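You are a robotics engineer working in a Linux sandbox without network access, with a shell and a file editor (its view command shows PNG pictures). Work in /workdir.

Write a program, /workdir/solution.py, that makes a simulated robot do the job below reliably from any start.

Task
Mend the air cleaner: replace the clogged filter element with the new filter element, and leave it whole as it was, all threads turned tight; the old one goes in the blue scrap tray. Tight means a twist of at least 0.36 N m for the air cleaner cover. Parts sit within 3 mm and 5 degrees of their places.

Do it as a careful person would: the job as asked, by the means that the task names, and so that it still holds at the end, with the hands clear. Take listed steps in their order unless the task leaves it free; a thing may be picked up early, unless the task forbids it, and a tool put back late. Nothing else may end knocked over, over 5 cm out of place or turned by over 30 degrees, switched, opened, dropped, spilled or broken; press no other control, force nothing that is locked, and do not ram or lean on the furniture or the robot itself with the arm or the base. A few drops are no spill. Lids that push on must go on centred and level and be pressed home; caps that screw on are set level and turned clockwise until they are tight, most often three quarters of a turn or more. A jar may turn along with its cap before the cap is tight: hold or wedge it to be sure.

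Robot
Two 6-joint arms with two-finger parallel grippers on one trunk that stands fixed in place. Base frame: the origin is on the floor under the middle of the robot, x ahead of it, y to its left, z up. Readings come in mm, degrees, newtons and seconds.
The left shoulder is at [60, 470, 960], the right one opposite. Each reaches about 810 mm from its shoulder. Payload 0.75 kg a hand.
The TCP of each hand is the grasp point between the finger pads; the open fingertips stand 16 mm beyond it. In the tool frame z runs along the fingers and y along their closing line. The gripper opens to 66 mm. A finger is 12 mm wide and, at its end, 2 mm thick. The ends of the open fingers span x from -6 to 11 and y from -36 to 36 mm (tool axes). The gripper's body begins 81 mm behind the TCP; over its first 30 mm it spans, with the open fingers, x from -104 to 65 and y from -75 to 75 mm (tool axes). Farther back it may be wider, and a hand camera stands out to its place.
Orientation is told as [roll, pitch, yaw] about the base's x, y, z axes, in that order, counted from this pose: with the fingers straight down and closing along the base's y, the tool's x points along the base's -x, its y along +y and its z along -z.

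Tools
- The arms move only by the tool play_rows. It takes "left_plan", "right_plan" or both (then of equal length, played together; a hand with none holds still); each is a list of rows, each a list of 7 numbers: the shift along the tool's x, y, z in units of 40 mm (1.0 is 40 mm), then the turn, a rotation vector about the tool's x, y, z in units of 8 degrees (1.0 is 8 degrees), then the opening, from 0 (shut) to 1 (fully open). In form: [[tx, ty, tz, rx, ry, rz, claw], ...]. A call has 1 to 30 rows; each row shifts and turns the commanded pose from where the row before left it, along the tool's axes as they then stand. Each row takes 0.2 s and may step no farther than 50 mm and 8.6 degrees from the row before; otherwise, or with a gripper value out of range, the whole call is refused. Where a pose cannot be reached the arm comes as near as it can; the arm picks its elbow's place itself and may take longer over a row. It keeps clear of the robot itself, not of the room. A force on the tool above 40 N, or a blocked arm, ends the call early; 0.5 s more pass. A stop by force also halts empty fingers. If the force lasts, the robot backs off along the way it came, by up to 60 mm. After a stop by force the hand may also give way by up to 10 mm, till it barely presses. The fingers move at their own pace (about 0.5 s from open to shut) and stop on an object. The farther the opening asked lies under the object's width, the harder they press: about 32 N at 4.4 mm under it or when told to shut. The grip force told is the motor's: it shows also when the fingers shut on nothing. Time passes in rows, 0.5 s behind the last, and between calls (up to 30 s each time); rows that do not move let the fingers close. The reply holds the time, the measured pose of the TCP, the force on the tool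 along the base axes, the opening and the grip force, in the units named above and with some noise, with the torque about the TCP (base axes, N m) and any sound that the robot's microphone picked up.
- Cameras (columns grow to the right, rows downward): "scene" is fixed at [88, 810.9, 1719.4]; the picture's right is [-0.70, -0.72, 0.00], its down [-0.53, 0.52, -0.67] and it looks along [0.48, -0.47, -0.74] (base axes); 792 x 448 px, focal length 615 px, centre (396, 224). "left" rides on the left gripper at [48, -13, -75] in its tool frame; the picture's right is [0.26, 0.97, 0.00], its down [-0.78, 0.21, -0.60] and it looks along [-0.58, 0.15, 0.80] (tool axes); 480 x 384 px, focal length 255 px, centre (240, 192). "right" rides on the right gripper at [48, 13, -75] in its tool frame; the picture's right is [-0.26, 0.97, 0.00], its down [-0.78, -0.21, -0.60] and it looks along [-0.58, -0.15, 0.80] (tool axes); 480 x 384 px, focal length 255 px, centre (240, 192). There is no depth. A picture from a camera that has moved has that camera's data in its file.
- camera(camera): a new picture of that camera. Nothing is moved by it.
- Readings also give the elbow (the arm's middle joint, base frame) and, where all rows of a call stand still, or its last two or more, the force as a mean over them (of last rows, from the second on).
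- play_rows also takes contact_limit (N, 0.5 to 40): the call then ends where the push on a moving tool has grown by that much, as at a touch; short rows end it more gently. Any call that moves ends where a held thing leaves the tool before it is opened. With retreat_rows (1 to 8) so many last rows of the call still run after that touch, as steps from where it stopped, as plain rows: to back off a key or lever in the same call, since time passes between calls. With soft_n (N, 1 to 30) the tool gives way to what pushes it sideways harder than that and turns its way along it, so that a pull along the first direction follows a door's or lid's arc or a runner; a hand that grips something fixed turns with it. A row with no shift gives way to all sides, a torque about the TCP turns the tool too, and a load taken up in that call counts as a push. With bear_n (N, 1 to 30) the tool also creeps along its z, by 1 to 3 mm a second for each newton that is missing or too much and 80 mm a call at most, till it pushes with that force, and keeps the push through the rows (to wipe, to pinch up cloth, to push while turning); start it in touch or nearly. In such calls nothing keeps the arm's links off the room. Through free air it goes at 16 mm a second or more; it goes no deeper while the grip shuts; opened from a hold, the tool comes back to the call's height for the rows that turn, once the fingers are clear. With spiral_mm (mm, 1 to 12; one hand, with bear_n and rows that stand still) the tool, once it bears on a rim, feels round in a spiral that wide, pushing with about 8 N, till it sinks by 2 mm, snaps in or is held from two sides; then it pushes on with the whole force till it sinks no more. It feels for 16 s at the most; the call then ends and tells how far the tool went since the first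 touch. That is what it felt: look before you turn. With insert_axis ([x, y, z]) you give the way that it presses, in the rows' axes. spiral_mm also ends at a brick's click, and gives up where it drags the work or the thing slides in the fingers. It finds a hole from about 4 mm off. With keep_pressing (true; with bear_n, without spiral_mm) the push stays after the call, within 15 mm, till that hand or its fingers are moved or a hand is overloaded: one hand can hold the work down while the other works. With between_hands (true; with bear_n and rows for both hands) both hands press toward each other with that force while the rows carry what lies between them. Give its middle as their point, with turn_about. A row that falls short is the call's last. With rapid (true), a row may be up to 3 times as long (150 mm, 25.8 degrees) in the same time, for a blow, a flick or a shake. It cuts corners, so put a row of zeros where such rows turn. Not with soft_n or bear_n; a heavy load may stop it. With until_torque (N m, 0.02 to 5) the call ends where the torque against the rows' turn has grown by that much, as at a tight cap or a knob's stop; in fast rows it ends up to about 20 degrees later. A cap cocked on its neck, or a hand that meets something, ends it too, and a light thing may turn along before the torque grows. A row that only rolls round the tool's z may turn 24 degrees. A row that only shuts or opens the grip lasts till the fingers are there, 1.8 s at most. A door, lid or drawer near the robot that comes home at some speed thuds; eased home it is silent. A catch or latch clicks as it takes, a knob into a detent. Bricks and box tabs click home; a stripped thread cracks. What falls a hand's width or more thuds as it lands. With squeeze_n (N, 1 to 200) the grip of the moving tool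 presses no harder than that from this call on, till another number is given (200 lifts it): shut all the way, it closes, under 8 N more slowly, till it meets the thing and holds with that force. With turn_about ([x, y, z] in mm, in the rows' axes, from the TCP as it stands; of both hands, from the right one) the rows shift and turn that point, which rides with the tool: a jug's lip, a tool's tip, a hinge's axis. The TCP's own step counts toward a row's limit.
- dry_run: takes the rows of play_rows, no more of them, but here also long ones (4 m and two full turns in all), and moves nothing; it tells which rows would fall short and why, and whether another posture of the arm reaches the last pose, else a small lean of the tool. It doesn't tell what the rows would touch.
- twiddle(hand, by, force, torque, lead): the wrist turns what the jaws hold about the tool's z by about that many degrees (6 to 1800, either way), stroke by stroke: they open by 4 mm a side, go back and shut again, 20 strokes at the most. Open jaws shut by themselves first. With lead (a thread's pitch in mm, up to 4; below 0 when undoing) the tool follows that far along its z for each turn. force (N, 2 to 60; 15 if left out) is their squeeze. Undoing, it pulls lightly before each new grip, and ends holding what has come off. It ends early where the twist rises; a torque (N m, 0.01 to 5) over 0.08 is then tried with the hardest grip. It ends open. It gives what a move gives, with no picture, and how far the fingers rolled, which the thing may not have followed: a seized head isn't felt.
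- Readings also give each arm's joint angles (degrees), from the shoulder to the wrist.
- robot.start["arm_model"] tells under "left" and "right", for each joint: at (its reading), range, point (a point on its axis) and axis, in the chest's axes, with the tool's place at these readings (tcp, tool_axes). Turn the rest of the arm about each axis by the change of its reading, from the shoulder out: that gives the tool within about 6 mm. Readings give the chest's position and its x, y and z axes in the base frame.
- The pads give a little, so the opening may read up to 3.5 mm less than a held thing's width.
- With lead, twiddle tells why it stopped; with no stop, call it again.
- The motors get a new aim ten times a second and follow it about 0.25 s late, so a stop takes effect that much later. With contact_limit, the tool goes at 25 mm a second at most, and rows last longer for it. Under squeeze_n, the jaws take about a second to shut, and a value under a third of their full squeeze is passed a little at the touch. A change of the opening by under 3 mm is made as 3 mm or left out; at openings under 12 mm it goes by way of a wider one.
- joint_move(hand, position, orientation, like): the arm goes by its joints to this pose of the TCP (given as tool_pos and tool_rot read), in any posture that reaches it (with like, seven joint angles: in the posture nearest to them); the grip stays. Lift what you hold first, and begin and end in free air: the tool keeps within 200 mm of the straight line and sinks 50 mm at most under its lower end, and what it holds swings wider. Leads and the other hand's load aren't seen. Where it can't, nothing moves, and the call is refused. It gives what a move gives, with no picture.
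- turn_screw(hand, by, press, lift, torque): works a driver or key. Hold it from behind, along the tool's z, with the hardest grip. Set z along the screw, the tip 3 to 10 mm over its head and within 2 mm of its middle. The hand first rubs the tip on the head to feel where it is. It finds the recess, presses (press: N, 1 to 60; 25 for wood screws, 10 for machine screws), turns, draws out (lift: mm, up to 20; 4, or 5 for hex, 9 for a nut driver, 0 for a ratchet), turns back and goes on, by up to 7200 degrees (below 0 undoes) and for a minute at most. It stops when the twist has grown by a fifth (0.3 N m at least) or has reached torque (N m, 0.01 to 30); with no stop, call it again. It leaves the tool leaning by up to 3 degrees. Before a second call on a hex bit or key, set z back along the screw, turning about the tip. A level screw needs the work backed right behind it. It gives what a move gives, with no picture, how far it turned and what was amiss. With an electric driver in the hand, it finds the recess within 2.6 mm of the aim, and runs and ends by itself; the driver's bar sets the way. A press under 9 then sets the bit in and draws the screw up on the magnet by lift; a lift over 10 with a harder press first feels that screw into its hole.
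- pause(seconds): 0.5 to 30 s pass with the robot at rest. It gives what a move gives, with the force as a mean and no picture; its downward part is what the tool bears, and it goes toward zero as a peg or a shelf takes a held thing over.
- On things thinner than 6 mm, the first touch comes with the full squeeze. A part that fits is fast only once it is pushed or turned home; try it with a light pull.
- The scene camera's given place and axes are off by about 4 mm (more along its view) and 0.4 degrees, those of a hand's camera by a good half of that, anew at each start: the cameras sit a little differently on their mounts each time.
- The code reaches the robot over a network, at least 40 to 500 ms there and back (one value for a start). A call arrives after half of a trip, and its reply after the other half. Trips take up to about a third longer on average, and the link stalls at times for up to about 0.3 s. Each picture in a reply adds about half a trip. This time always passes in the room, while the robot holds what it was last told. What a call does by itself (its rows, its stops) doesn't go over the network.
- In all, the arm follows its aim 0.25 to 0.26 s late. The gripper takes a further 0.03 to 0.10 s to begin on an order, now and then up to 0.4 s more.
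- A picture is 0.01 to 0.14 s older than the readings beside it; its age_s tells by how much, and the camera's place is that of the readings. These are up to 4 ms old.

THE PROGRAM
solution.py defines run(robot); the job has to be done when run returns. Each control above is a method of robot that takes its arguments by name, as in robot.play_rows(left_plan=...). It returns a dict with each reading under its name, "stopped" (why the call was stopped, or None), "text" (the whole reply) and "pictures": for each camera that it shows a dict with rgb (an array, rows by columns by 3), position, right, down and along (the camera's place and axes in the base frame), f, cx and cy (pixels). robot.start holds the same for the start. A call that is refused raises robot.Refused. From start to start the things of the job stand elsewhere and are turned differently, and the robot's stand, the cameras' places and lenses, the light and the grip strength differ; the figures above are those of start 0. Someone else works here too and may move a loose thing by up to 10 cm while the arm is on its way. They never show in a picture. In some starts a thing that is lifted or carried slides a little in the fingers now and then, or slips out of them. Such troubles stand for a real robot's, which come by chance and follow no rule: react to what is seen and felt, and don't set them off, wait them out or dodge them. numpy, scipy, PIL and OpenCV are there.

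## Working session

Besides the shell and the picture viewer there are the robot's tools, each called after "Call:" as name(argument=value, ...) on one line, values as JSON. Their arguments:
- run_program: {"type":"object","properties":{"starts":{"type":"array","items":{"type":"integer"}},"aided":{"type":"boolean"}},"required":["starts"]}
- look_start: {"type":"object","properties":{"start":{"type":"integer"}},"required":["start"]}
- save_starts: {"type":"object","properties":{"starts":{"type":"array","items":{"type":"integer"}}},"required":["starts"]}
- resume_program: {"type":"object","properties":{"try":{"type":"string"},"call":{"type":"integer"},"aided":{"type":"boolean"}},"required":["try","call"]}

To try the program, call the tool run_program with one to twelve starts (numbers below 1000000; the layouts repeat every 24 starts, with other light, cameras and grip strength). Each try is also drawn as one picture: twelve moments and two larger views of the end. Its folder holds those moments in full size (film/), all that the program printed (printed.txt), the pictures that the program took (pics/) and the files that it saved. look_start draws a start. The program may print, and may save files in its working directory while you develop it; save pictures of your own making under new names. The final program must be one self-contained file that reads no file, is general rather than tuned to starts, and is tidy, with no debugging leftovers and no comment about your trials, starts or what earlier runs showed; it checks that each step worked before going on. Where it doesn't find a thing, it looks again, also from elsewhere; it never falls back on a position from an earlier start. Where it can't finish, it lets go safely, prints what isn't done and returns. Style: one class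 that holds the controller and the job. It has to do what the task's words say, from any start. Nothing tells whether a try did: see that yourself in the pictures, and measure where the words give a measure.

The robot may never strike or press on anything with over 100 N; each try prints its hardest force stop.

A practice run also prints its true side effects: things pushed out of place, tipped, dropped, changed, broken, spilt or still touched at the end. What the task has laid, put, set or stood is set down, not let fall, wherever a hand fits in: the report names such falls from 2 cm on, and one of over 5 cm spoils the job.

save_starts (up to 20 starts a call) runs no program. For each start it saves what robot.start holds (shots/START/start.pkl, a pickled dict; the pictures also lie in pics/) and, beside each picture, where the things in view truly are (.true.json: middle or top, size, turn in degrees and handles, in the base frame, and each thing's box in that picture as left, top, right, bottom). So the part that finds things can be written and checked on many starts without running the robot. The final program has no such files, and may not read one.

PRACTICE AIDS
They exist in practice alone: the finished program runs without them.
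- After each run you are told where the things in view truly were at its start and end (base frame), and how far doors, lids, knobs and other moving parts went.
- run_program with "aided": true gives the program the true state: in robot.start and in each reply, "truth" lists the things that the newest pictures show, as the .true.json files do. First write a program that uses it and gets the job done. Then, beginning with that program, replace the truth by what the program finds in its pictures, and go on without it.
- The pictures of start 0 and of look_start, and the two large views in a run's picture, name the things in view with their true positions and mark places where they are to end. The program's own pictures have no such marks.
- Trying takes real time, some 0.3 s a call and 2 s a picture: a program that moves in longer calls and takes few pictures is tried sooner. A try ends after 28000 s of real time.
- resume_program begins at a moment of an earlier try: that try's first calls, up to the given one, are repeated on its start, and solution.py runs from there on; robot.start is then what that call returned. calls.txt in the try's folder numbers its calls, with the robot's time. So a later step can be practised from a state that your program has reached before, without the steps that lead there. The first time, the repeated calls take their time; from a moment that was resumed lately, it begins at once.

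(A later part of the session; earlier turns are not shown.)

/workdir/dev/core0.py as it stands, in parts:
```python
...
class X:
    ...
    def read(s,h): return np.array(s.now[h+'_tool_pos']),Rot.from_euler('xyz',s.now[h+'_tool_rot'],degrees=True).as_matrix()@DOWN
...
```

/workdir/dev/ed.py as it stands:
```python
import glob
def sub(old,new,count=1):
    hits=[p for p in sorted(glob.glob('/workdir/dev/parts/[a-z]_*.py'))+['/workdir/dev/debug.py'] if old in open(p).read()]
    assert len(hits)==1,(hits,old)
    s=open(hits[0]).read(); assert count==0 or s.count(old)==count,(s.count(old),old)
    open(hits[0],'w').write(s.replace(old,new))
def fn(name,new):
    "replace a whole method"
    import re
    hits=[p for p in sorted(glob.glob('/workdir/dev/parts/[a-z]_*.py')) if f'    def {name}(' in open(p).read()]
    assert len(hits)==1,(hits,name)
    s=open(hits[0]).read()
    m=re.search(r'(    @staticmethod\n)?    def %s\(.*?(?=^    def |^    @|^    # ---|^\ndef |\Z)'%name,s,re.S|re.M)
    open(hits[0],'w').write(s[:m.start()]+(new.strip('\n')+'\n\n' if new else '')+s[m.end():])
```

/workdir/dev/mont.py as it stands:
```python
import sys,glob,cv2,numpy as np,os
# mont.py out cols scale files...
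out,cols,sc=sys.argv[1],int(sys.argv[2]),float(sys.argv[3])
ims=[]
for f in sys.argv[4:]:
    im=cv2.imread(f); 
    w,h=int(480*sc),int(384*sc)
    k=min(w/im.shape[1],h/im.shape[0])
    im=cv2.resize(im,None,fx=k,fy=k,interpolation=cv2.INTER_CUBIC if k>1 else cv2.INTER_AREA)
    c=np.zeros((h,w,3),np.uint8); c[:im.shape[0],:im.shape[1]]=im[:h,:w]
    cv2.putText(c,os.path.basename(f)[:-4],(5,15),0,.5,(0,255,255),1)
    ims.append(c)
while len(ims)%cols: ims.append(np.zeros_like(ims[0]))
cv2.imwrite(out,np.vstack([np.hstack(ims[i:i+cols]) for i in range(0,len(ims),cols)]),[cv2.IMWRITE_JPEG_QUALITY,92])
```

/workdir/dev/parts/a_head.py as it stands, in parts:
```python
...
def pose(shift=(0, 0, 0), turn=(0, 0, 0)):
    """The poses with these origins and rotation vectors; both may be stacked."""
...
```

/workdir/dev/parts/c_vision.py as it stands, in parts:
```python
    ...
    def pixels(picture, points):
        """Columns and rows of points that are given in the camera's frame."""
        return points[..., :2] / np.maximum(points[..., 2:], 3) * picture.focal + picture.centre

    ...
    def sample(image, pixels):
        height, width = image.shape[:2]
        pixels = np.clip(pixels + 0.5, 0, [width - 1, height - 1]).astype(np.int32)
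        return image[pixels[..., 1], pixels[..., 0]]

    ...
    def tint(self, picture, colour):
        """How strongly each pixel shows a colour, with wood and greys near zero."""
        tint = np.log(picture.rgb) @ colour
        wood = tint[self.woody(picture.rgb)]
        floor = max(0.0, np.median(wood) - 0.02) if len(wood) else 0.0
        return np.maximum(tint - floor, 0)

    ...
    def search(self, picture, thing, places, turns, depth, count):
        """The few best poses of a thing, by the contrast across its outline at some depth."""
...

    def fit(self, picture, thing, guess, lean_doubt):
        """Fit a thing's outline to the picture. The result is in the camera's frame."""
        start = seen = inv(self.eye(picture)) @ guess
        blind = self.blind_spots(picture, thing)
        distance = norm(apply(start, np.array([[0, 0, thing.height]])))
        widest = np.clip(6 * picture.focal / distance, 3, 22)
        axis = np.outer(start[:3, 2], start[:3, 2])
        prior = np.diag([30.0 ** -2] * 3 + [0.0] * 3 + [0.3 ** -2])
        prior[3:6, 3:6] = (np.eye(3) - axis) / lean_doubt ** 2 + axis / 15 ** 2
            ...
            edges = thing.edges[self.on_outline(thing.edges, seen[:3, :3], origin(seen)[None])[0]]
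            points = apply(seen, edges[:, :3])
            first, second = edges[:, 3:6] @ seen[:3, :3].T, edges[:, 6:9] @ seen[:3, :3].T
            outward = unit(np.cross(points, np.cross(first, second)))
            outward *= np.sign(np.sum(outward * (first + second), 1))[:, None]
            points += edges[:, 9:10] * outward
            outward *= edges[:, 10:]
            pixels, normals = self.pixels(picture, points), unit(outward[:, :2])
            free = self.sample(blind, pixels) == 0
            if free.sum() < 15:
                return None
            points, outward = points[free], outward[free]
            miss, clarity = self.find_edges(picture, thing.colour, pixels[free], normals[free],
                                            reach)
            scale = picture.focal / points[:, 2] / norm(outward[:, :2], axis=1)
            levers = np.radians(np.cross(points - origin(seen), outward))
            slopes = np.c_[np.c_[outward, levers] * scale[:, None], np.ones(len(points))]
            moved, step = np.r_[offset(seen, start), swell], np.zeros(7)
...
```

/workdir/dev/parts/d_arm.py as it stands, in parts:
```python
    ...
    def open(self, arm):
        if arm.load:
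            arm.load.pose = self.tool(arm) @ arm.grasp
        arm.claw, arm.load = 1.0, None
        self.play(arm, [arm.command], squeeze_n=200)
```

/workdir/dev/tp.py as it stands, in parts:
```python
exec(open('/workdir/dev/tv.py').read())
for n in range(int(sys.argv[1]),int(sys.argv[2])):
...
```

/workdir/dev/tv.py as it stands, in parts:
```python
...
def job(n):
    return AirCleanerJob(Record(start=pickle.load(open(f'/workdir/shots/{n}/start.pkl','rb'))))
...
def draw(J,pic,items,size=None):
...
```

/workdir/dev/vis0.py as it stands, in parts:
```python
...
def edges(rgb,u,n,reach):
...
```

Call:
resume_program(try="012_start4", call=369)

```text
start 4: the program ran to its end; ended at 599 s after 7 calls; force stops 0; side effects: none; picture: runs/013_start4/film.png
truly, at the start (base frame, mm): new filter element middle [546.0, -169.0, 771.0], turned 18.0 degrees; air cleaner cover middle [470.0, 90.0, 900.0], turned -90.0 degrees; intake scrap top [448.0, 364.0, 744.0], turned -108.0 degrees; blue scrap tray middle [448.0, 364.0, 755.0], turned -108.0 degrees
truly, at the end (base frame, mm): air cleaner cover middle [470.0, 90.0, 900.0], turned -137.0 degrees; clogged filter element middle [448.0, 363.0, 775.0], turned -91.0 degrees; intake scrap top [448.0, 364.0, 744.0], turned -108.0 degrees; blue scrap tray middle [448.0, 364.0, 755.0], turned -108.0 degrees; air cleaner leaflet middle [700.0, 390.0, 873.0], turned -83.0 degrees
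the tool's z of: [80.0, -260.0]
## up ['stopped', 'text', 'clock', 'left_tool_pos', 'left_tool_rot', 'left_wrist_force', 'left_wrist_torque', 'left_gripper_width', 'left_finger_force', 'left_joint angles', 'left_elbow', 'left hand out of reach, approached as far as the arm can', "left joints allow a turn about the tool's z of", 'pictures']
clock: 596.0
left_tool_pos: [468.6, 89.8, 1001.1]
left_tool_rot: [0.9, -0.4, -136.4]
left_wrist_force: [-5.6, 4.6, -1.2]
left_wrist_torque: [-0.09, -0.2, 0.0]
left_gripper_width: 66.0
left_finger_force: 0.1
left_joint angles: [42.8, 53.0, 0.0, 15.9, 0.4, 110.3, -93.5]
left_elbow: [262.2, 283.0, 1092.9]
left hand out of reach, approached as far as the arm can: row 3 (row 3: the arm is stretched; short by 6.0 mm and 0.0 degrees)
left joints allow a turn about the tool's z of: [80.0, -260.0]
## dry far ['stopped', 'text', 'left hand would fall short', 'pictures']
left hand would fall short: row 1, 2, 3, 4, 5, 6, 7, 8 (row 1: the arm is stretched; short by 17.0 mm and 0.0 degrees; no clear posture reaches the last pose from here)
## far ['stopped', 'text', 'clock', 'left_tool_pos', 'left_tool_rot', 'left_wrist_force', 'left_wrist_torque', 'left_gripper_width', 'left_finger_force', 'left_joint angles', 'left_elbow', 'left hand out of reach, approached as far as the arm can', "left joints allow a turn about the tool's z of", 'pictures']
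clock: 597.3
left_tool_pos: [468.1, 90.3, 992.3]
left_tool_rot: [-0.3, -0.5, -136.4]
left_wrist_force: [9.0, -8.8, 1.6]
left_wrist_torque: [0.2, 0.12, 0.0]
left_gripper_width: 66.0
left_finger_force: 0.1
left_joint angles: [42.8, 53.1, 0.0, 17.6, 0.4, 109.6, -93.5]
left_elbow: [262.2, 283.0, 1092.9]
left hand out of reach, approached as far as the arm can: row 1 (row 1: the arm is stretched; short by 18.0 mm and 0.0 degrees)
left joints allow a turn about the tool's z of: [80.0, -260.0]
## back ['stopped', 'text', 'clock', 'left_tool_pos', 'left_tool_rot', 'left_wrist_force', 'left_wrist_torque', 'left_gripper_width', 'left_finger_force', 'left_joint angles', 'left_elbow', "left joints allow a turn about the tool's z of", 'pictures']
clock: 598.5
left_tool_pos: [467.9, 90.5, 949.8]
left_tool_rot: [-0.6, -0.5, -136.3]
left_wrist_force: [16.3, -16.5, 2.5]
left_wrist_torque: [0.15, 0.09, 0.01]
left_gripper_width: 66.0
left_finger_force: 0.1
left_joint angles: [42.8, 47.2, 0.0, 37.2, 0.4, 96.2, -93.5]
left_elbow: [251.2, 293.0, 1120.0]
left joints allow a turn about the tool's z of: [80.0, -260.0]
```

```bash
cd /workdir; head -48 runs/013_start4/printed.txt | cut -c1-330
```

```text
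## start ['stopped', 'text', 'clock', 'left_tool_pos', 'left_tool_rot', 'left_wrist_force', 'left_wrist_torque', 'left_gripper_width', 'left_finger_force', 'left_joint angles', 'left_elbow', "left joints allow a turn about the tool's z of", 'pictures', 'arm_model']
clock: 591.6
left_tool_pos: [469.5, 88.8, 943.3]
left_tool_rot: [0.4, -0.5, -136.2]
left_wrist_force: [-6.0, 3.3, 0.6]
left_wrist_torque: [-0.19, -0.12, 0.67]
left_gripper_width: 11.4
left_finger_force: 33.3
left_joint angles: [42.8, 46.7, 0.0, 39.3, 0.4, 93.6, -93.4]
left_elbow: [250.0, 294.1, 1121.9]
left joints allow a turn about the tool's z of: [70.0, -270.0]
## dry ['stopped', 'text', 'every row is in reach', 'pictures']
every row is in reach
## still ['stopped', 'text', 'clock', 'left_tool_pos', 'left_tool_rot', 'left_wrist_force', 'left_mean force', 'left_wrist_torque', 'left_gripper_width', 'left_finger_force', 'left_joint angles', 'left_elbow', "left joints allow a turn about the tool's z of", 'pictures']
clock: 592.9
left_tool_pos: [469.5, 88.8, 943.4]
left_tool_rot: [0.3, -0.4, -136.3]
left_wrist_force: [-4.7, 3.4, -0.1]
left_mean force: [-4.34, 2.74, 0.48]
left_wrist_torque: [-0.16, -0.08, 0.65]
left_gripper_width: 11.4
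left_finger_force: 32.9
left_joint angles: [42.8, 46.7, 0.0, 39.3, 0.4, 93.7, -93.5]
left_elbow: [250.0, 294.1, 1121.9]
left joints allow a turn about the tool's z of: [70.0, -270.0]
## open ['stopped', 'text', 'clock', 'left_tool_pos', 'left_tool_rot', 'left_wrist_force', 'left_mean force', 'left_wrist_torque', 'left_gripper_width', 'left_finger_force', 'left_joint angles', 'left_elbow', 'left hand out of reach, approached as far as the arm can', "left joints allow a turn about the tool's z of", 'pictures']
clock: 594.5
left_tool_pos: [469.8, 89.1, 943.3]
left_tool_rot: [0.4, -0.4, -136.3]
left_wrist_force: [4.5, -4.2, 1.5]
left_mean force: [3.2, -2.79, 1.63]
left_wrist_torque: [0.24, 0.09, 0.08]
left_gripper_width: 66.0
left_finger_force: 0.1
left_joint angles: [42.8, 46.7, 0.0, 39.3, 0.4, 93.6, -93.6]
left_elbow: [250.0, 294.1, 1121.9]
left hand out of reach, approached as far as the arm can: row 1 (row 1: the arm is stretched; short by 0.0 mm and 4.0 degrees)
left joints allow a turn about the tool's z of: [80.0, -260.0]
## up ['stopped', 'text', 'clock', 'left_tool_pos', 'left_tool_rot', 'left_wrist_force', 'left_wrist_torque', 'left_gripper_width', 'left_finger_force', 'left_joint angles', 'left_elbow', 'left hand out of reach, approached as far as the arm can', "left joints allow a turn about the tool's z of", 'pictures']
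clock: 596.0
left_tool_pos: [468.6, 89.8, 1001.1]
left_tool_rot: [0.9, -0.4, -136.4]
left_wrist_force: [-5.6, 4.6, -1.2]
left_wrist_torque: [-0.09, -0.2, 0.0]
left_gripper_width: 66.0
left_finger_force: 0.1
left_joint angles: [42.8, 53.0, 0.0, 15.9, 0.4, 110.3, -93.5]
left_elbow: [262.2, 283.0, 1092.9]
```

```bash
cd /workdir; p=runs/012_start19/pics; ls $p | sed -n '18,34p' | tr '\n' ' '; python dev/mont.py dev/a.jpg 3 1 $p/103_right.png $p/106_left.png $p/110_right.png runs/012_start2/pics/237_right.png runs/012_start2/pics/201_right.png runs/012_start2/pics/217_right.png; grep -n "TRAY\|SEE.*tray" runs/012_start13/out.txt | cut -c1-200; grep -h "SEE.*none" runs/012_start{0,4,13}/out.txt
```

```text
019_left.png 021_left.json 021_left.png 025_right.json 025_right.png 028_right.json 028_right.png 030_right.json 030_right.png 033_right.json 033_right.png 037_right.json 037_right.png 040_right.json 040_right.png 043_right.json 043_right.png 4:SEE 0 scrap tray [ -45.2  197.6 -107. ] top [-45.  197.7 -77. ] tilt [0.4 0.2] yaw 82 m 1.00 s 0.81 n 29 y 0.00 sd [0.8 1.6 2.6 1.7 1.7 1. ]
5:SEE 0 scrap tray none
6:SEE 0 scrap tray [  -7.6  217.3 -122.3] top [ -7.4 216.9 -92.3] tilt [ 0.3 -0.8] yaw 82 m 1.00 s 1.00 n 36 y 0.00 sd [ 1.5  1.  14.1  1.1  1.1  0.7]
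166:SEE 143 scrap tray [ -42.7  217.4 -122.6] top [-42.8 217.2 -92.6] tilt [-0.1 -0.4] yaw 170 m 0.67 s 0.44 n 16 y 0.00 sd [ 4.3  9.5 28.2  3.9  1.9  1.3]
189:TRAY False
225:SEE 196 scrap tray [ -39.1  199.8 -109.4] top [-39.3 199.8 -79.4] tilt [-0.4 -0.1] yaw -100 m 1.00 s 0.72 n 26 y 0.00 sd [0.4 0.9 2.1 2.  1.2 0.9]
257:TRAY True
505:SEE 457 scrap tray [ -38.6  199.4 -109.4] top [-38.8 199.5 -79.4] tilt [-0.5  0.3] yaw -100 m 1.00 s 0.72 n 26 y 0.00 sd [0.4 0.9 1.8 1.9 1.2 0.9]
SEE 0 cover none
SEE 0 scrap tray none
SEE 0 new element none
SEE 0 new element none
SEE 3 cover none
SEE 3 cover none
SEE 5 cover none
SEE 5 cover none
SEE 7 cover none
SEE 7 cover none
SEE 14 cover none
SEE 14 cover none
SEE 16 cover none
SEE 16 cover none
SEE 0 cover none
SEE 0 scrap tray none
SEE 0 new element none
SEE 0 new element none
SEE 3 cover none
SEE 5 cover none
SEE 5 cover none
SEE 14 cover none
SEE 14 cover none
SEE 23 cover none
SEE 23 cover none
SEE 196 new element none
SEE 0 cover none
SEE 0 scrap tray none
SEE 0 new element none
SEE 5 cover none
SEE 5 cover none
SEE 198 clogged element none[ WARN:0@0.017] global loadsave.cpp:275 findDecoder imread_('runs/012_start19/pics/106_left.png'): can't open/read file: check file path/integrity
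Traceback (most recent call last):
  File "/workdir/dev/mont.py", line 8, in <module>
    k=min(w/im.shape[1],h/im.shape[0])
            ^^^^^^^^
AttributeError: 'NoneType' object has no attribute 'shape'
```

View /workdir/dev/a.jpg

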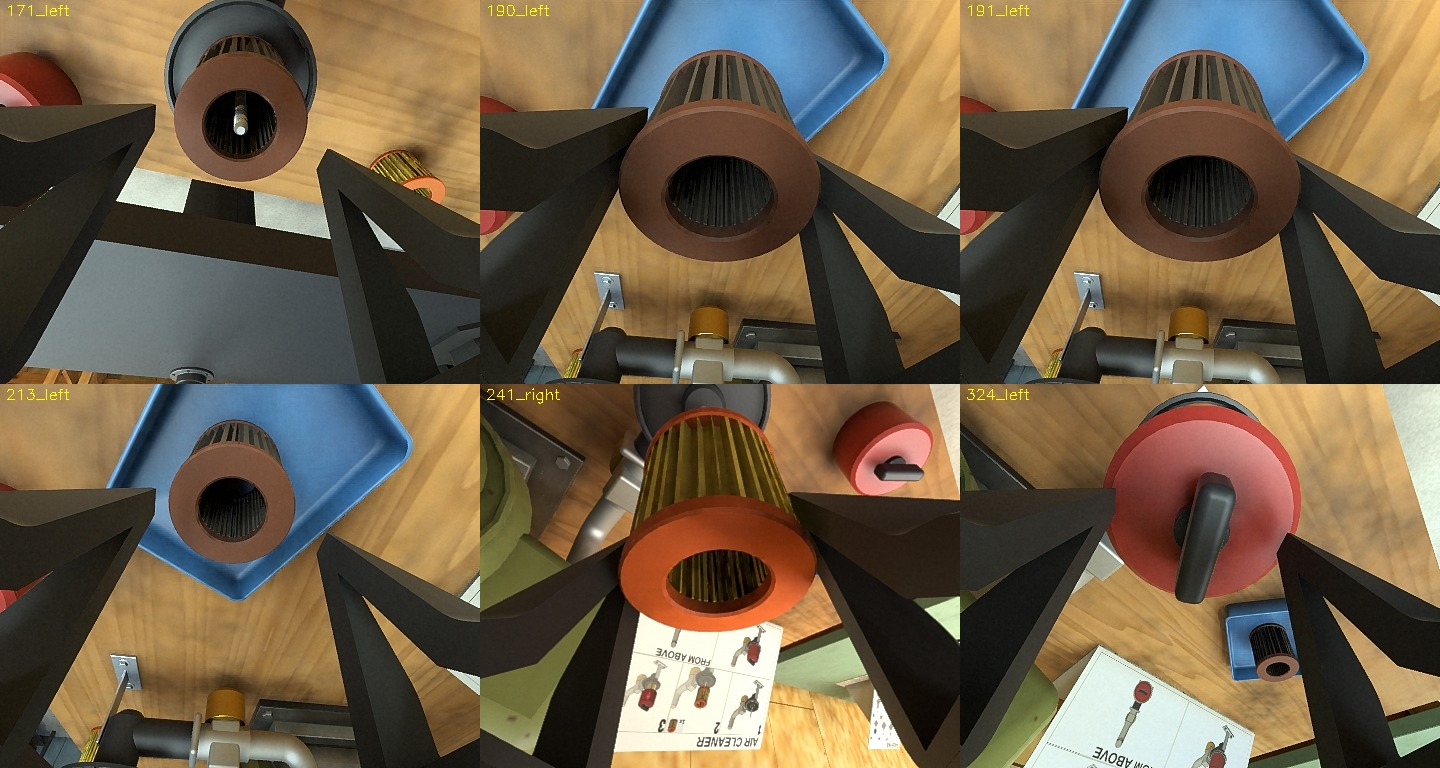

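```bash
cd /workdir; cat > dev/rs.py <<'EOF'
exec(open('/workdir/dev/tv.py').read())
import os
def picfile(run,n):
    calls=[l.split() for l in open(f'/workdir/runs/{run}/calls.txt')]
    cams=[int(c[0]) for c in calls if c[-1]=='camera']
    files=[f for f in sorted(glob.glob(f'/workdir/runs/{run}/pics/*.png'),key=lambda f:int(os.path.basename(f).split('_')[0])) if not os.path.basename(f).startswith('000')]
    return files[cams.index(n)]
def records(run):
    for f in sorted(glob.glob(f'/workdir/runs/{run}/spot*.pkl')):
        r=pickle.load(open(f,'rb')); r['file']=f
        if r['n']: yield r
JJ=job(1)
def load(run,r):
    "a job and a picture to re-run a sighting"
    J=JJ; p=Record(**vars(r['picture'])); p.arm=None; p.stated=r['eye']; p.blind=r['blind']
    p.rgb=cv2.GaussianBlur(cv2.imread(picfile(run,r['n']))[:,:,::-1].astype(np.float32),(0,0),0.7)+12
    th=[t for t in J.things if t.name==r['thing']][0]
    return J,p,th
def sheet(ims,path,cols=4,k=0.8):
    ims=[cv2.resize(i,(int(480*k),int(384*k)),interpolation=cv2.INTER_AREA) for i in ims]
    ims+=[np.zeros_like(ims[0])]*(-len(ims)%cols)
    cv2.imwrite(path,np.vstack([np.hstack(ims[i:i+cols]) for i in range(0,len(ims),cols)]),[1,88])
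EOF
cat > dev/t.py <<'EOF'
exec(open('/workdir/dev/rs.py').read())
ims=[]
for run in sys.argv[1:]:
    seen=set()
    for r in records(run):
        if r['seen'] is not None or r['n'] in seen or r['n']>260 or len(seen)>5: continue
        seen.add(r['n'])
        J,p,th=load(run,r)
        a=r['args']; g=J.search(p,th,a[0],a[1],4.0,3)
        fits=[f for f in (J.fit(p,th,x,4) for x in g) if f]
        f=max(fits,key=lambda f:f.match+f.shown,default=None)
        print(run,r['n'],th.name,len(g),[(round(f.match,2),round(f.shown,2)) for f in fits])
        im=draw(J,p,[(th,f.seen)] if f else []); cv2.putText(im,f"{run[4:]} {r['n']}",(5,20),0,.7,(0,255,255),2); ims.append(im)
sheet(ims[:16],'/workdir/dev/a.jpg')
EOF
python dev/t.py 012_start0 012_start4 012_start13 012_start2
```

```text
012_start0 3 cover 3 [(np.float64(0.38), np.float64(0.38)), (np.float64(0.42), np.float64(0.42)), (np.float64(0.56), np.float64(0.56))]
012_start0 5 cover 2 [(np.float64(0.37), np.float64(0.36)), (np.float64(0.38), np.float64(0.37))]
012_start0 7 cover 3 [(np.float64(0.35), np.float64(0.33)), (np.float64(0.24), np.float64(0.23)), (np.float64(0.29), np.float64(0.29))]
012_start0 14 cover 2 [(np.float64(0.56), np.float64(0.52)), (np.float64(0.56), np.float64(0.52))]
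012_start0 16 cover 2 [(np.float64(0.61), np.float64(0.58)), (np.float64(0.61), np.float64(0.58))]
012_start4 3 cover 2 [(np.float64(0.3), np.float64(0.3)), (np.float64(0.37), np.float64(0.37))]
012_start4 5 cover 3 [(np.float64(0.6), np.float64(0.58)), (np.float64(0.57), np.float64(0.55)), (np.float64(0.24), np.float64(0.23))]
012_start4 14 cover 2 [(np.float64(0.6), np.float64(0.56)), (np.float64(0.6), np.float64(0.56))]
012_start4 23 cover 2 [(np.float64(0.61), np.float64(0.6)), (np.float64(0.35), np.float64(0.35))]
012_start4 196 new element 0 []
012_start13 5 cover 1 [(np.float64(0.59), np.float64(0.59))]
012_start13 198 clogged element 0 []
012_start2 127 scrap tray 2 [(np.float64(0.58), np.float64(0.42)), (np.float64(0.48), np.float64(0.39))]
012_start2 152 clogged element 2 [(np.float64(0.19), np.float64(0.17)), (np.float64(0.27), np.float64(0.19))]
012_start2 159 clogged element 2 [(np.float64(0.11), np.float64(0.1)), (np.float64(0.26), np.float64(0.19))]
```

View /workdir/dev/a.jpg

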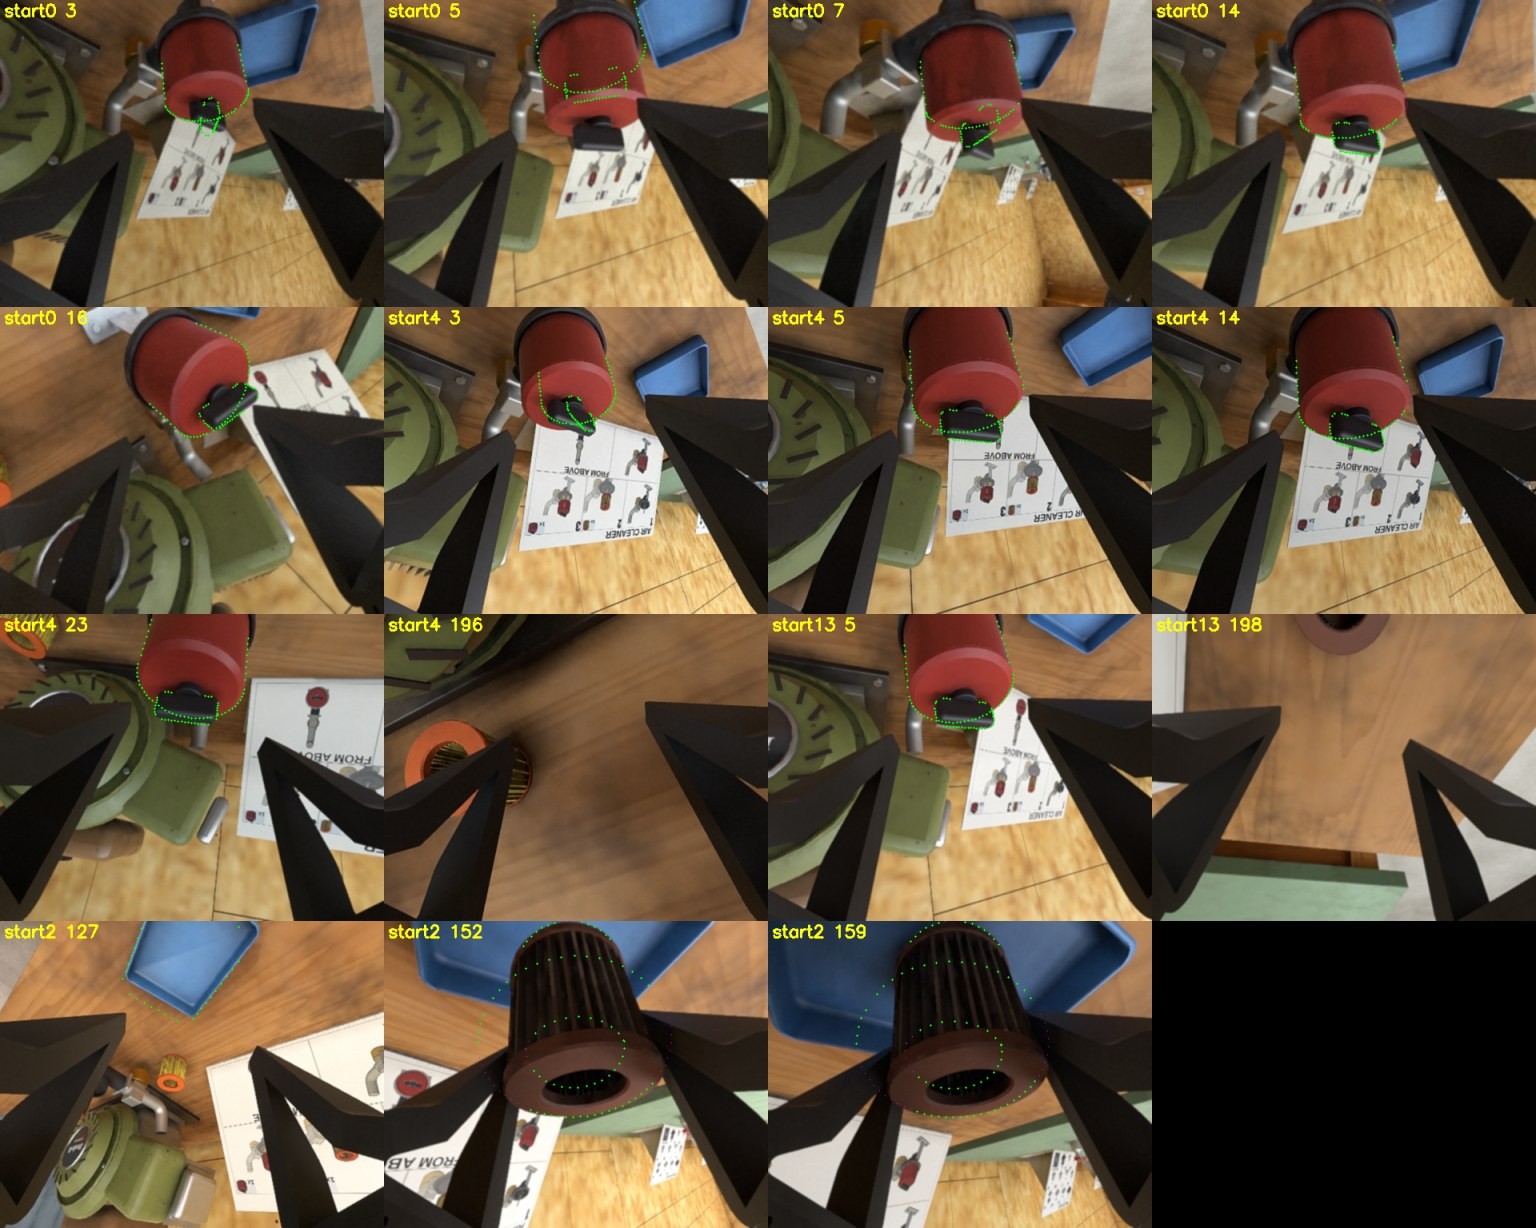

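```bash
cd /workdir; cat > solution.py <<'EOF'
def run(robot):
    def show(tag, r):
        print('##', tag, r['stopped'], r['clock'], r['left_tool_pos'], r['left_tool_rot'], r['left_joint angles'], r['left_gripper_width'], [l for l in r['text'].split('\n') if not l.startswith(('right_', 'chest', 'left_', 'clock'))])
        return r
    r = show('open', robot.play_rows(left_plan=[[0,0,0,0,0,0,1]], squeeze_n=200))
    r = show('up', robot.play_rows(left_plan=[[0,0,-.5,0,0,0,1]]*2))
    for i in range(2):
        r = show('jm', robot.joint_move(hand='left', position=r['left_tool_pos'], orientation=r['left_tool_rot'], like=r['left_joint angles']))
        r = show('still', robot.play_rows(left_plan=[[0,0,0,0,0,0,1]]))
    r = show('jm2', robot.joint_move(hand='left', position=[350, 200, 1050], orientation=[0, 0, -40], like=r['left_joint angles']))
    r = show('still', robot.play_rows(left_plan=[[0,0,0,0,0,0,1]]))
    r = show('roll', robot.play_rows(left_plan=[[0,0,0,0,0,1,1]]))
    r = show('roll', robot.play_rows(left_plan=[[0,0,0,0,0,-1,1]]))
EOF
```

```text
(no output)
```

Call:
resume_program(try="012_start4", call=369)

```text
start 4: the program ran to its end; ended at 604 s after 10 calls; force stops 0; side effects: none; picture: runs/014_start4/film.png
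truly, at the start (base frame, mm): new filter element middle [546.0, -169.0, 771.0], turned 18.0 degrees; air cleaner cover middle [470.0, 90.0, 900.0], turned -90.0 degrees; intake scrap top [448.0, 364.0, 744.0], turned -108.0 degrees; blue scrap tray middle [448.0, 364.0, 755.0], turned -108.0 degrees
truly, at the end (base frame, mm): air cleaner cover middle [470.0, 90.0, 900.0], turned -137.0 degrees; clogged filter element middle [448.0, 363.0, 775.0], turned -91.0 degrees; intake scrap top [448.0, 364.0, 744.0], turned -108.0 degrees; blue scrap tray middle [448.0, 364.0, 755.0], turned -108.0 degrees; air cleaner leaflet middle [700.0, 390.0, 873.0], turned -83.0 degrees
## open None 593.4 [469.8, 89.1, 943.3] [0.4, -0.4, -136.3] [42.8, 46.7, 0.0, 39.4, 0.4, 93.6, -93.5] 66.0 ['left hand out of reach, approached as far as the arm can: row 1 (row 1: the arm is stretched; short by 0.0 mm and 4.0 degrees)', "left joints allow a turn about the tool's z of: [80.0, -260.0]"]
## up None 594.6 [469.0, 89.5, 986.5] [0.8, -0.4, -136.3] [42.8, 48.8, 0.0, 27.1, 0.4, 103.4, -93.5] 66.0 ["left joints allow a turn about the tool's z of: [80.0, -260.0]"]
## jm None 595.7 [468.7, 89.7, 982.0] [0.2, -0.4, -136.3] [42.8, 49.3, 0.0, 27.0, 0.4, 103.6, -93.5] 66.0 []
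## still None 596.7 [468.7, 89.8, 981.5] [0.2, -0.4, -136.3] [42.8, 49.3, 0.0, 27.1, 0.4, 103.5, -93.5] 66.0 ["left joints allow a turn about the tool's z of: [80.0, -260.0]"]
## jm None 597.7 [468.2, 90.3, 974.1] [-0.8, -0.5, -136.3] [42.8, 49.7, 0.0, 27.8, 0.4, 103.3, -93.5] 66.0 []
## still None 598.7 [468.2, 90.3, 974.0] [-0.8, -0.5, -136.3] [42.8, 49.7, 0.0, 27.8, 0.4, 103.3, -93.5] 66.0 ["left joints allow a turn about the tool's z of: [80.0, -260.0]"]
## jm2 None 601.0 [351.9, 199.1, 1039.5] [0.1, 1.8, -40.2] [42.8, 8.8, 0.0, 82.8, 0.0, 90.3, 2.6] 66.0 []
## still None 602.0 [351.7, 199.3, 1039.3] [0.1, 1.9, -40.2] [42.9, 8.8, 0.0, 82.8, 0.0, 90.3, 2.6] 66.0 ["left joints allow a turn about the tool's z of: [170.0, -170.0]"]
## roll None 603.1 [351.7, 199.2, 1039.3] [-0.2, 1.6, -47.6] [42.9, 8.6, 0.0, 83.1, 0.0, 90.0, -4.8] 66.0 ["left joints allow a turn about the tool's z of: [170.0, -180.0]"]
## roll None 604.1 [351.4, 199.1, 1039.4] [0.1, 1.7, -40.0] [42.9, 8.6, 0.0, 83.1, 0.0, 90.0, 2.8] 66.0 ["left joints allow a turn about the tool's z of: [170.0, -170.0]"]
```

```bash
cd /workdir; cut -c1-330 runs/014_start4/printed.txt; sed -e 's/trim \[[^]]*\]//' runs/012_start13/out.txt | sed -n '218,236p' | cut -c1-190
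```

```text
## open None 593.4 [469.8, 89.1, 943.3] [0.4, -0.4, -136.3] [42.8, 46.7, 0.0, 39.4, 0.4, 93.6, -93.5] 66.0 ['left hand out of reach, approached as far as the arm can: row 1 (row 1: the arm is stretched; short by 0.0 mm and 4.0 degrees)', "left joints allow a turn about the tool's z of: [80.0, -260.0]"]
## up None 594.6 [469.0, 89.5, 986.5] [0.8, -0.4, -136.3] [42.8, 48.8, 0.0, 27.1, 0.4, 103.4, -93.5] 66.0 ["left joints allow a turn about the tool's z of: [80.0, -260.0]"]
## jm None 595.7 [468.7, 89.7, 982.0] [0.2, -0.4, -136.3] [42.8, 49.3, 0.0, 27.0, 0.4, 103.6, -93.5] 66.0 []
## still None 596.7 [468.7, 89.8, 981.5] [0.2, -0.4, -136.3] [42.8, 49.3, 0.0, 27.1, 0.4, 103.5, -93.5] 66.0 ["left joints allow a turn about the tool's z of: [80.0, -260.0]"]
## jm None 597.7 [468.2, 90.3, 974.1] [-0.8, -0.5, -136.3] [42.8, 49.7, 0.0, 27.8, 0.4, 103.3, -93.5] 66.0 []
## still None 598.7 [468.2, 90.3, 974.0] [-0.8, -0.5, -136.3] [42.8, 49.7, 0.0, 27.8, 0.4, 103.3, -93.5] 66.0 ["left joints allow a turn about the tool's z of: [80.0, -260.0]"]
## jm2 None 601.0 [351.9, 199.1, 1039.5] [0.1, 1.8, -40.2] [42.8, 8.8, 0.0, 82.8, 0.0, 90.3, 2.6] 66.0 []
## still None 602.0 [351.7, 199.3, 1039.3] [0.1, 1.9, -40.2] [42.9, 8.8, 0.0, 82.8, 0.0, 90.3, 2.6] 66.0 ["left joints allow a turn about the tool's z of: [170.0, -170.0]"]
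## roll None 603.1 [351.7, 199.2, 1039.3] [-0.2, 1.6, -47.6] [42.9, 8.6, 0.0, 83.1, 0.0, 90.0, -4.8] 66.0 ["left joints allow a turn about the tool's z of: [170.0, -180.0]"]
## roll None 604.1 [351.4, 199.1, 1039.4] [0.1, 1.7, -40.0] [42.9, 8.6, 0.0, 83.1, 0.0, 90.0, 2.8] 66.0 ["left joints allow a turn about the tool's z of: [170.0, -170.0]"]
  189 l set_down/put_aside/recover/recover t269 [ 64.  380.9 -69.2] err [ 1.3 -0.2 -1.1  0.  -0.2 -0. ]  j7 -89 F [0.1, -0.6, 2.6] Tz -0.09 w 57.4 14.0
  190 l open/let_go/set_down/put_aside/recov t270 [ 63.3 381.4 -69.4] err [ 0.6  0.4 -1.3  0.1 -0.1 -0.1]  j7 -89 F [0.8, -0.2, 2.2] Tz -0.04 w 66.1 0.0
  191 l slide/let_go/set_down/put_aside t271 [ 58.7 381.5 -63. ] err [-3.6  2.  -8.6  0.1  1.   0.4]  j7 -89 F [8.4, 1.7, -5.7] Tz -0.06 w 66.1 0.1
  192 l slide/let_go/set_down/put_aside t273 [ 57.9 379.7 -44.7] err [-4.   1.8 -3.9 -0.2  0.8  0.3]  j7 -88 F [4.4, 1.4, -4.9] Tz -0.05 w 66.1 0.0
  193 l slide/let_go/set_down/put_aside t274 [ 58.1 376.5 -30.8] err [-3.4  0.2 -3.6 -0.1  0.8  0.1]  j7 -87 F [-1.0, -0.2, -5.5] Tz -0.07 w 66.1 0.1
  194 l slide/let_go/set_down/put_aside t275 [ 60.6 375.5 -13.8] err [-0.4  0.9 -0.3  0.1  0.4 -0.1]  j7 -87 F [-0.8, 0.6, -6.5] Tz -0.07 w 66.1 0.1
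  195 l travel/look_at/inspect/locate_tray t280 [-97.1 241.1 139.8] err [ 3.6 -1.3  2.1 -0.3 -0.4  0.2]  j7 -0 F [6.2, -2.6, 1.2] Tz 0.03 w 66.1 0.1
SEE 196 scrap tray [ -39.1  199.8 -109.4] top [-39.3 199.8 -79.4] tilt [-0.4 -0.1] yaw -100 m 1.00 s 0.72 n 26 y 0.00 sd [0.4 0.9 2.1 2.  1.2 0.9]
PLAN clogged element left cost 11.7 lean 0 from [  64.4  383.3 -115.1] to [ -39.1  199.8 -109. ]
  197 l travel/approach/pick/scrap_old_eleme t284 [ 65.3 379.6  15.7] err [ 1.2 -3.5 -0.2 -0.7  0.5 -0. ]  j7 -76 F [-6.8, -0.1, -0.4] Tz 0.03 w 66.1 0.0
SEE 198 clogged element none
SEE 198 clogged element [  75.4  319.3 -115.2] top [ 75.4 319.3 -53.2] tilt [-0.  0.] yaw -0 m 0.86 s 0.33 n 30 y 0.15 sd [ 2.   1.8  2.   2.   8.9 12.2]
PLAN clogged element left cost 12.0 lean 0 from [  75.4  319.3 -115.2] to [ -39.1  199.8 -109. ]
  199 l travel/approach/pick/scrap_old_eleme t290 [ 73.8 315.8  17. ] err [-1.5 -3.5  1.2 -0.5  0.1  0. ]  j7 94 F [-9.0, 0.6, 0.0] Tz -0.07 w 66.1 0.0
SEE 200 clogged element [  78.5  313.1 -115.7] top [ 75.9 320.1 -54.2] tilt [-2.4  6.5] yaw 0 m 0.85 s 0.85 n 82 y 0.16 sd [ 1.6  0.3  0.5  0.5  7.3 12. ]
  201 l slide/approach/pick/scrap_old_elemen t292 [ 79.9 317.4  11.5] err [ 4.8 -3.1  4.8 -0.1 -0.6 -0.3]  j7 96 F [2.4, 0.1, 3.9] Tz -0.05 w 66.1 0.0
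  202 l slide/approach/pick/scrap_old_elemen t293 [ 76.5 321.5  -1.2] err [ 1.5 -0.2  1.2  0.1 -0.1 -0.3]  j7 99 F [1.5, -1.5, 2.8] Tz -0.09 w 66.1 0.0
  203 l slide/approach/pick/scrap_old_elemen t294 [ 76.1 322.5 -10.2] err [ 1.3 -0.3  1.1 -0.1  0.1  0.2]  j7 101 F [3.2, 0.1, 3.1] Tz -0.1 w 66.1 0.2
  204 l slide/approach/pick/scrap_old_elemen t295 [ 75.2 324.6 -19.6] err [ 0.6  0.7  0.8  0.  -0.3 -0. ]  j7 104 F [1.4, -0.4, 3.3] Tz -0.09 w 66.1 0.1
```

```bash
cd /workdir; python - <<'EOF'
import sys; sys.path.insert(0,'/workdir/dev')
from ed import *
sub('''    def fit(self, picture''','''    @staticmethod
    def apart_from_wing(edges, pixels):
        """Drops the cover's rim behind the wing, and the wing's edges with no red behind them."""
        wing, keep = edges[:, 10] < 0, np.ones(len(edges), bool)
        if wing.any() and not wing.all():
            for own, sign in ((wing, 1), (~wing, -1)):
                other = cv2.convexHull(pixels[~own].astype(np.float32))
                keep[own] = [sign * cv2.pointPolygonTest(other, tuple(pixel), True) > 2
                             for pixel in pixels[own]]
        return keep

    def fit(self, picture''')
sub("free = self.sample(blind, pixels) == 0\n","free = (self.sample(blind, pixels) == 0) & self.apart_from_wing(edges, pixels)\n")
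EOF
cat > dev/t2.py <<'EOF'
exec(open('/workdir/dev/rs.py').read())
ims=[]
for run,n,name in [x.split(':') for x in sys.argv[1:]]:
    rs=[r for r in records(run) if r['n']==int(n)]
    r=rs[0]; J,p,th=load(run,r); a=r['args']
    g=[pose(a[0].mean(0))@a[1][0]]+J.search(p,th,a[0],a[1],3.0,3)
    fits=[f for f in (J.fit(p,th,x,4) for x in g) if f]
    print(run,n,[(float(round(f.match,2)),float(round(f.shown,2))) for f in fits])
    ims.append(draw(J,p,[(th,inv(J.eye(p))@g[0])])); ims.append(draw(J,p,[(th,fits[0].seen)]))
    t=J.tint(p,th.colour); ims.append(cv2.cvtColor(np.clip(t*500,0,255).astype(np.uint8),cv2.COLOR_GRAY2BGR))
sheet(ims,'/workdir/dev/a.jpg',3,1)
EOF
python dev/t.py 012_start0 012_start4 012_start13 | sed 's/np.float64//g'; python dev/t2.py 012_start2:152:o 012_start13:200:o 012_start2:159:o; grep -n "SEE.*clogged" runs/012_start2/out.txt | head -30 | cut -c1-170
```

```text
012_start0 3 cover 3 [((0.36), (0.28)), ((0.41), (0.3)), ((0.84), (0.56))]
012_start0 5 cover 2 [((0.52), (0.29)), ((0.3), (0.18))]
012_start0 7 cover 3 [((0.43), (0.24)), ((0.15), (0.09)), ((0.32), (0.24))]
012_start0 14 cover 2 [((0.96), (0.49)), ((0.95), (0.47))]
012_start0 16 cover 2 [((0.94), (0.56)), ((0.94), (0.56))]
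012_start4 3 cover 2 [((0.29), (0.25)), ((0.4), (0.29))]
012_start4 5 cover 3 [((1.0), (0.51)), ((1.0), (0.51)), ((0.98), (0.5))]
012_start4 14 cover 2 [((0.62), (0.3)), ((1.0), (0.52))]
012_start4 23 cover 2 [((1.0), (0.56)), ((0.37), (0.24))]
012_start4 196 new element 0 []
012_start13 5 cover 1 [((0.98), (0.55))]
012_start13 198 clogged element 0 []
012_start2 152 [(0.78, 0.6), (0.78, 0.6)]
012_start13 200 [(0.85, 0.85), (0.85, 0.85)]
012_start2 159 [(0.78, 0.6), (0.78, 0.6), (0.78, 0.6), (0.5, 0.27)]
154:SEE 130 clogged element [ 1.7  0.7 -2.4] top [ 0.9  0.7 59.6] tilt [-0.8  0.1] yaw -0 m 0.86 s 0.79 n 92 y 0.15 sd [ 0.2  0.3  0.6  2.  13.6  6.1]
159:SEE 135 clogged element [ 1.2  0.5 -2.2] top [ 0.5  0.8 59.8] tilt [-0.7  0.3] yaw 0 m 0.94 s 0.94 n 110 y 0.15 sd [ 0.2  0.1  0.3  2.  13.5  6.3]
176:SEE 152 clogged element [-30.  252.5 -50.7] top [-33.4 248.8  11.1] tilt [-3.1 -3.4] yaw 63 m 0.78 s 0.60 n 69 y 0.17 sd [ 0.1  0.1  0.2  1.7 12.5  7.1]
177:SEE 152 clogged element none
178:SEE 152 clogged element none
179:SEE 152 clogged element [-30.  252.8 -50.7] top [-33.4 248.9  11. ] tilt [-3.2 -3.6] yaw 63 m 0.72 s 0.55 n 63 y 0.17 sd [ 0.1  0.1  0.2  1.5 11.6  6.7]
180:SEE 152 clogged element [-30.  252.5 -50.7] top [-33.4 248.8  11.1] tilt [-3.2 -3.4] yaw 62 m 0.79 s 0.61 n 70 y 0.17 sd [ 0.1  0.1  0.2  1.7 12.8  7.3]
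181:SEE 152 clogged element [-30.  252.5 -50.7] top [-33.4 248.8  11.1] tilt [-3.1 -3.4] yaw 63 m 0.78 s 0.60 n 69 y 0.17 sd [ 0.1  0.1  0.2  1.7 12.5  7.1]
182:SEE 152 clogged element [-30.  252.5 -50.7] top [-33.4 248.8  11.1] tilt [-3.1 -3.4] yaw 63 m 0.79 s 0.61 n 70 y 0.17 sd [ 0.1  0.1  0.2  1.4 10.9  6.2]
183:SEE 152 clogged element none
184:SEE 152 clogged element none
185:SEE 152 clogged element none
193:SEE 159 clogged element [-31.7 257.1 -91.5] top [-31.9 257.3 -29.5] tilt [-0.2  0.1] yaw 63 m 0.78 s 0.60 n 69 y 0.13 sd [ 0.1  0.1  0.2  1.8 13.   7.3]
194:SEE 159 clogged element none
195:SEE 159 clogged element none
196:SEE 159 clogged element none
197:SEE 159 clogged element [-31.7 257.1 -91.5] top [-31.9 257.3 -29.5] tilt [-0.1  0.1] yaw 63 m 0.79 s 0.61 n 70 y 0.13 sd [ 0.1  0.1  0.2  1.6 12.   6.8]
198:SEE 159 clogged element [-31.7 257.1 -91.5] top [-31.9 257.3 -29.5] tilt [-0.2  0.1] yaw 63 m 0.78 s 0.60 n 69 y 0.13 sd [ 0.1  0.1  0.2  1.8 13.   7.3]
199:SEE 159 clogged element [-31.8 257.1 -91.5] top [-31.9 257.2 -29.5] tilt [-0.2  0.1] yaw 63 m 0.76 s 0.59 n 68 y 0.13 sd [ 0.1  0.1  0.2  1.6 12.1  6.9]
200:SEE 159 clogged element none
201:SEE 159 clogged element none
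202:SEE 159 clogged element none
221:SEE 176 clogged element [ -30.3  259.7 -110.4] top [-31.1 259.3 -48.4] tilt [-0.7 -0.4] yaw 62 m 0.98 s 0.98 n 114 y 0.10 sd [ 0.2  0.1  0.3  1.8 12.8  7.5]
```

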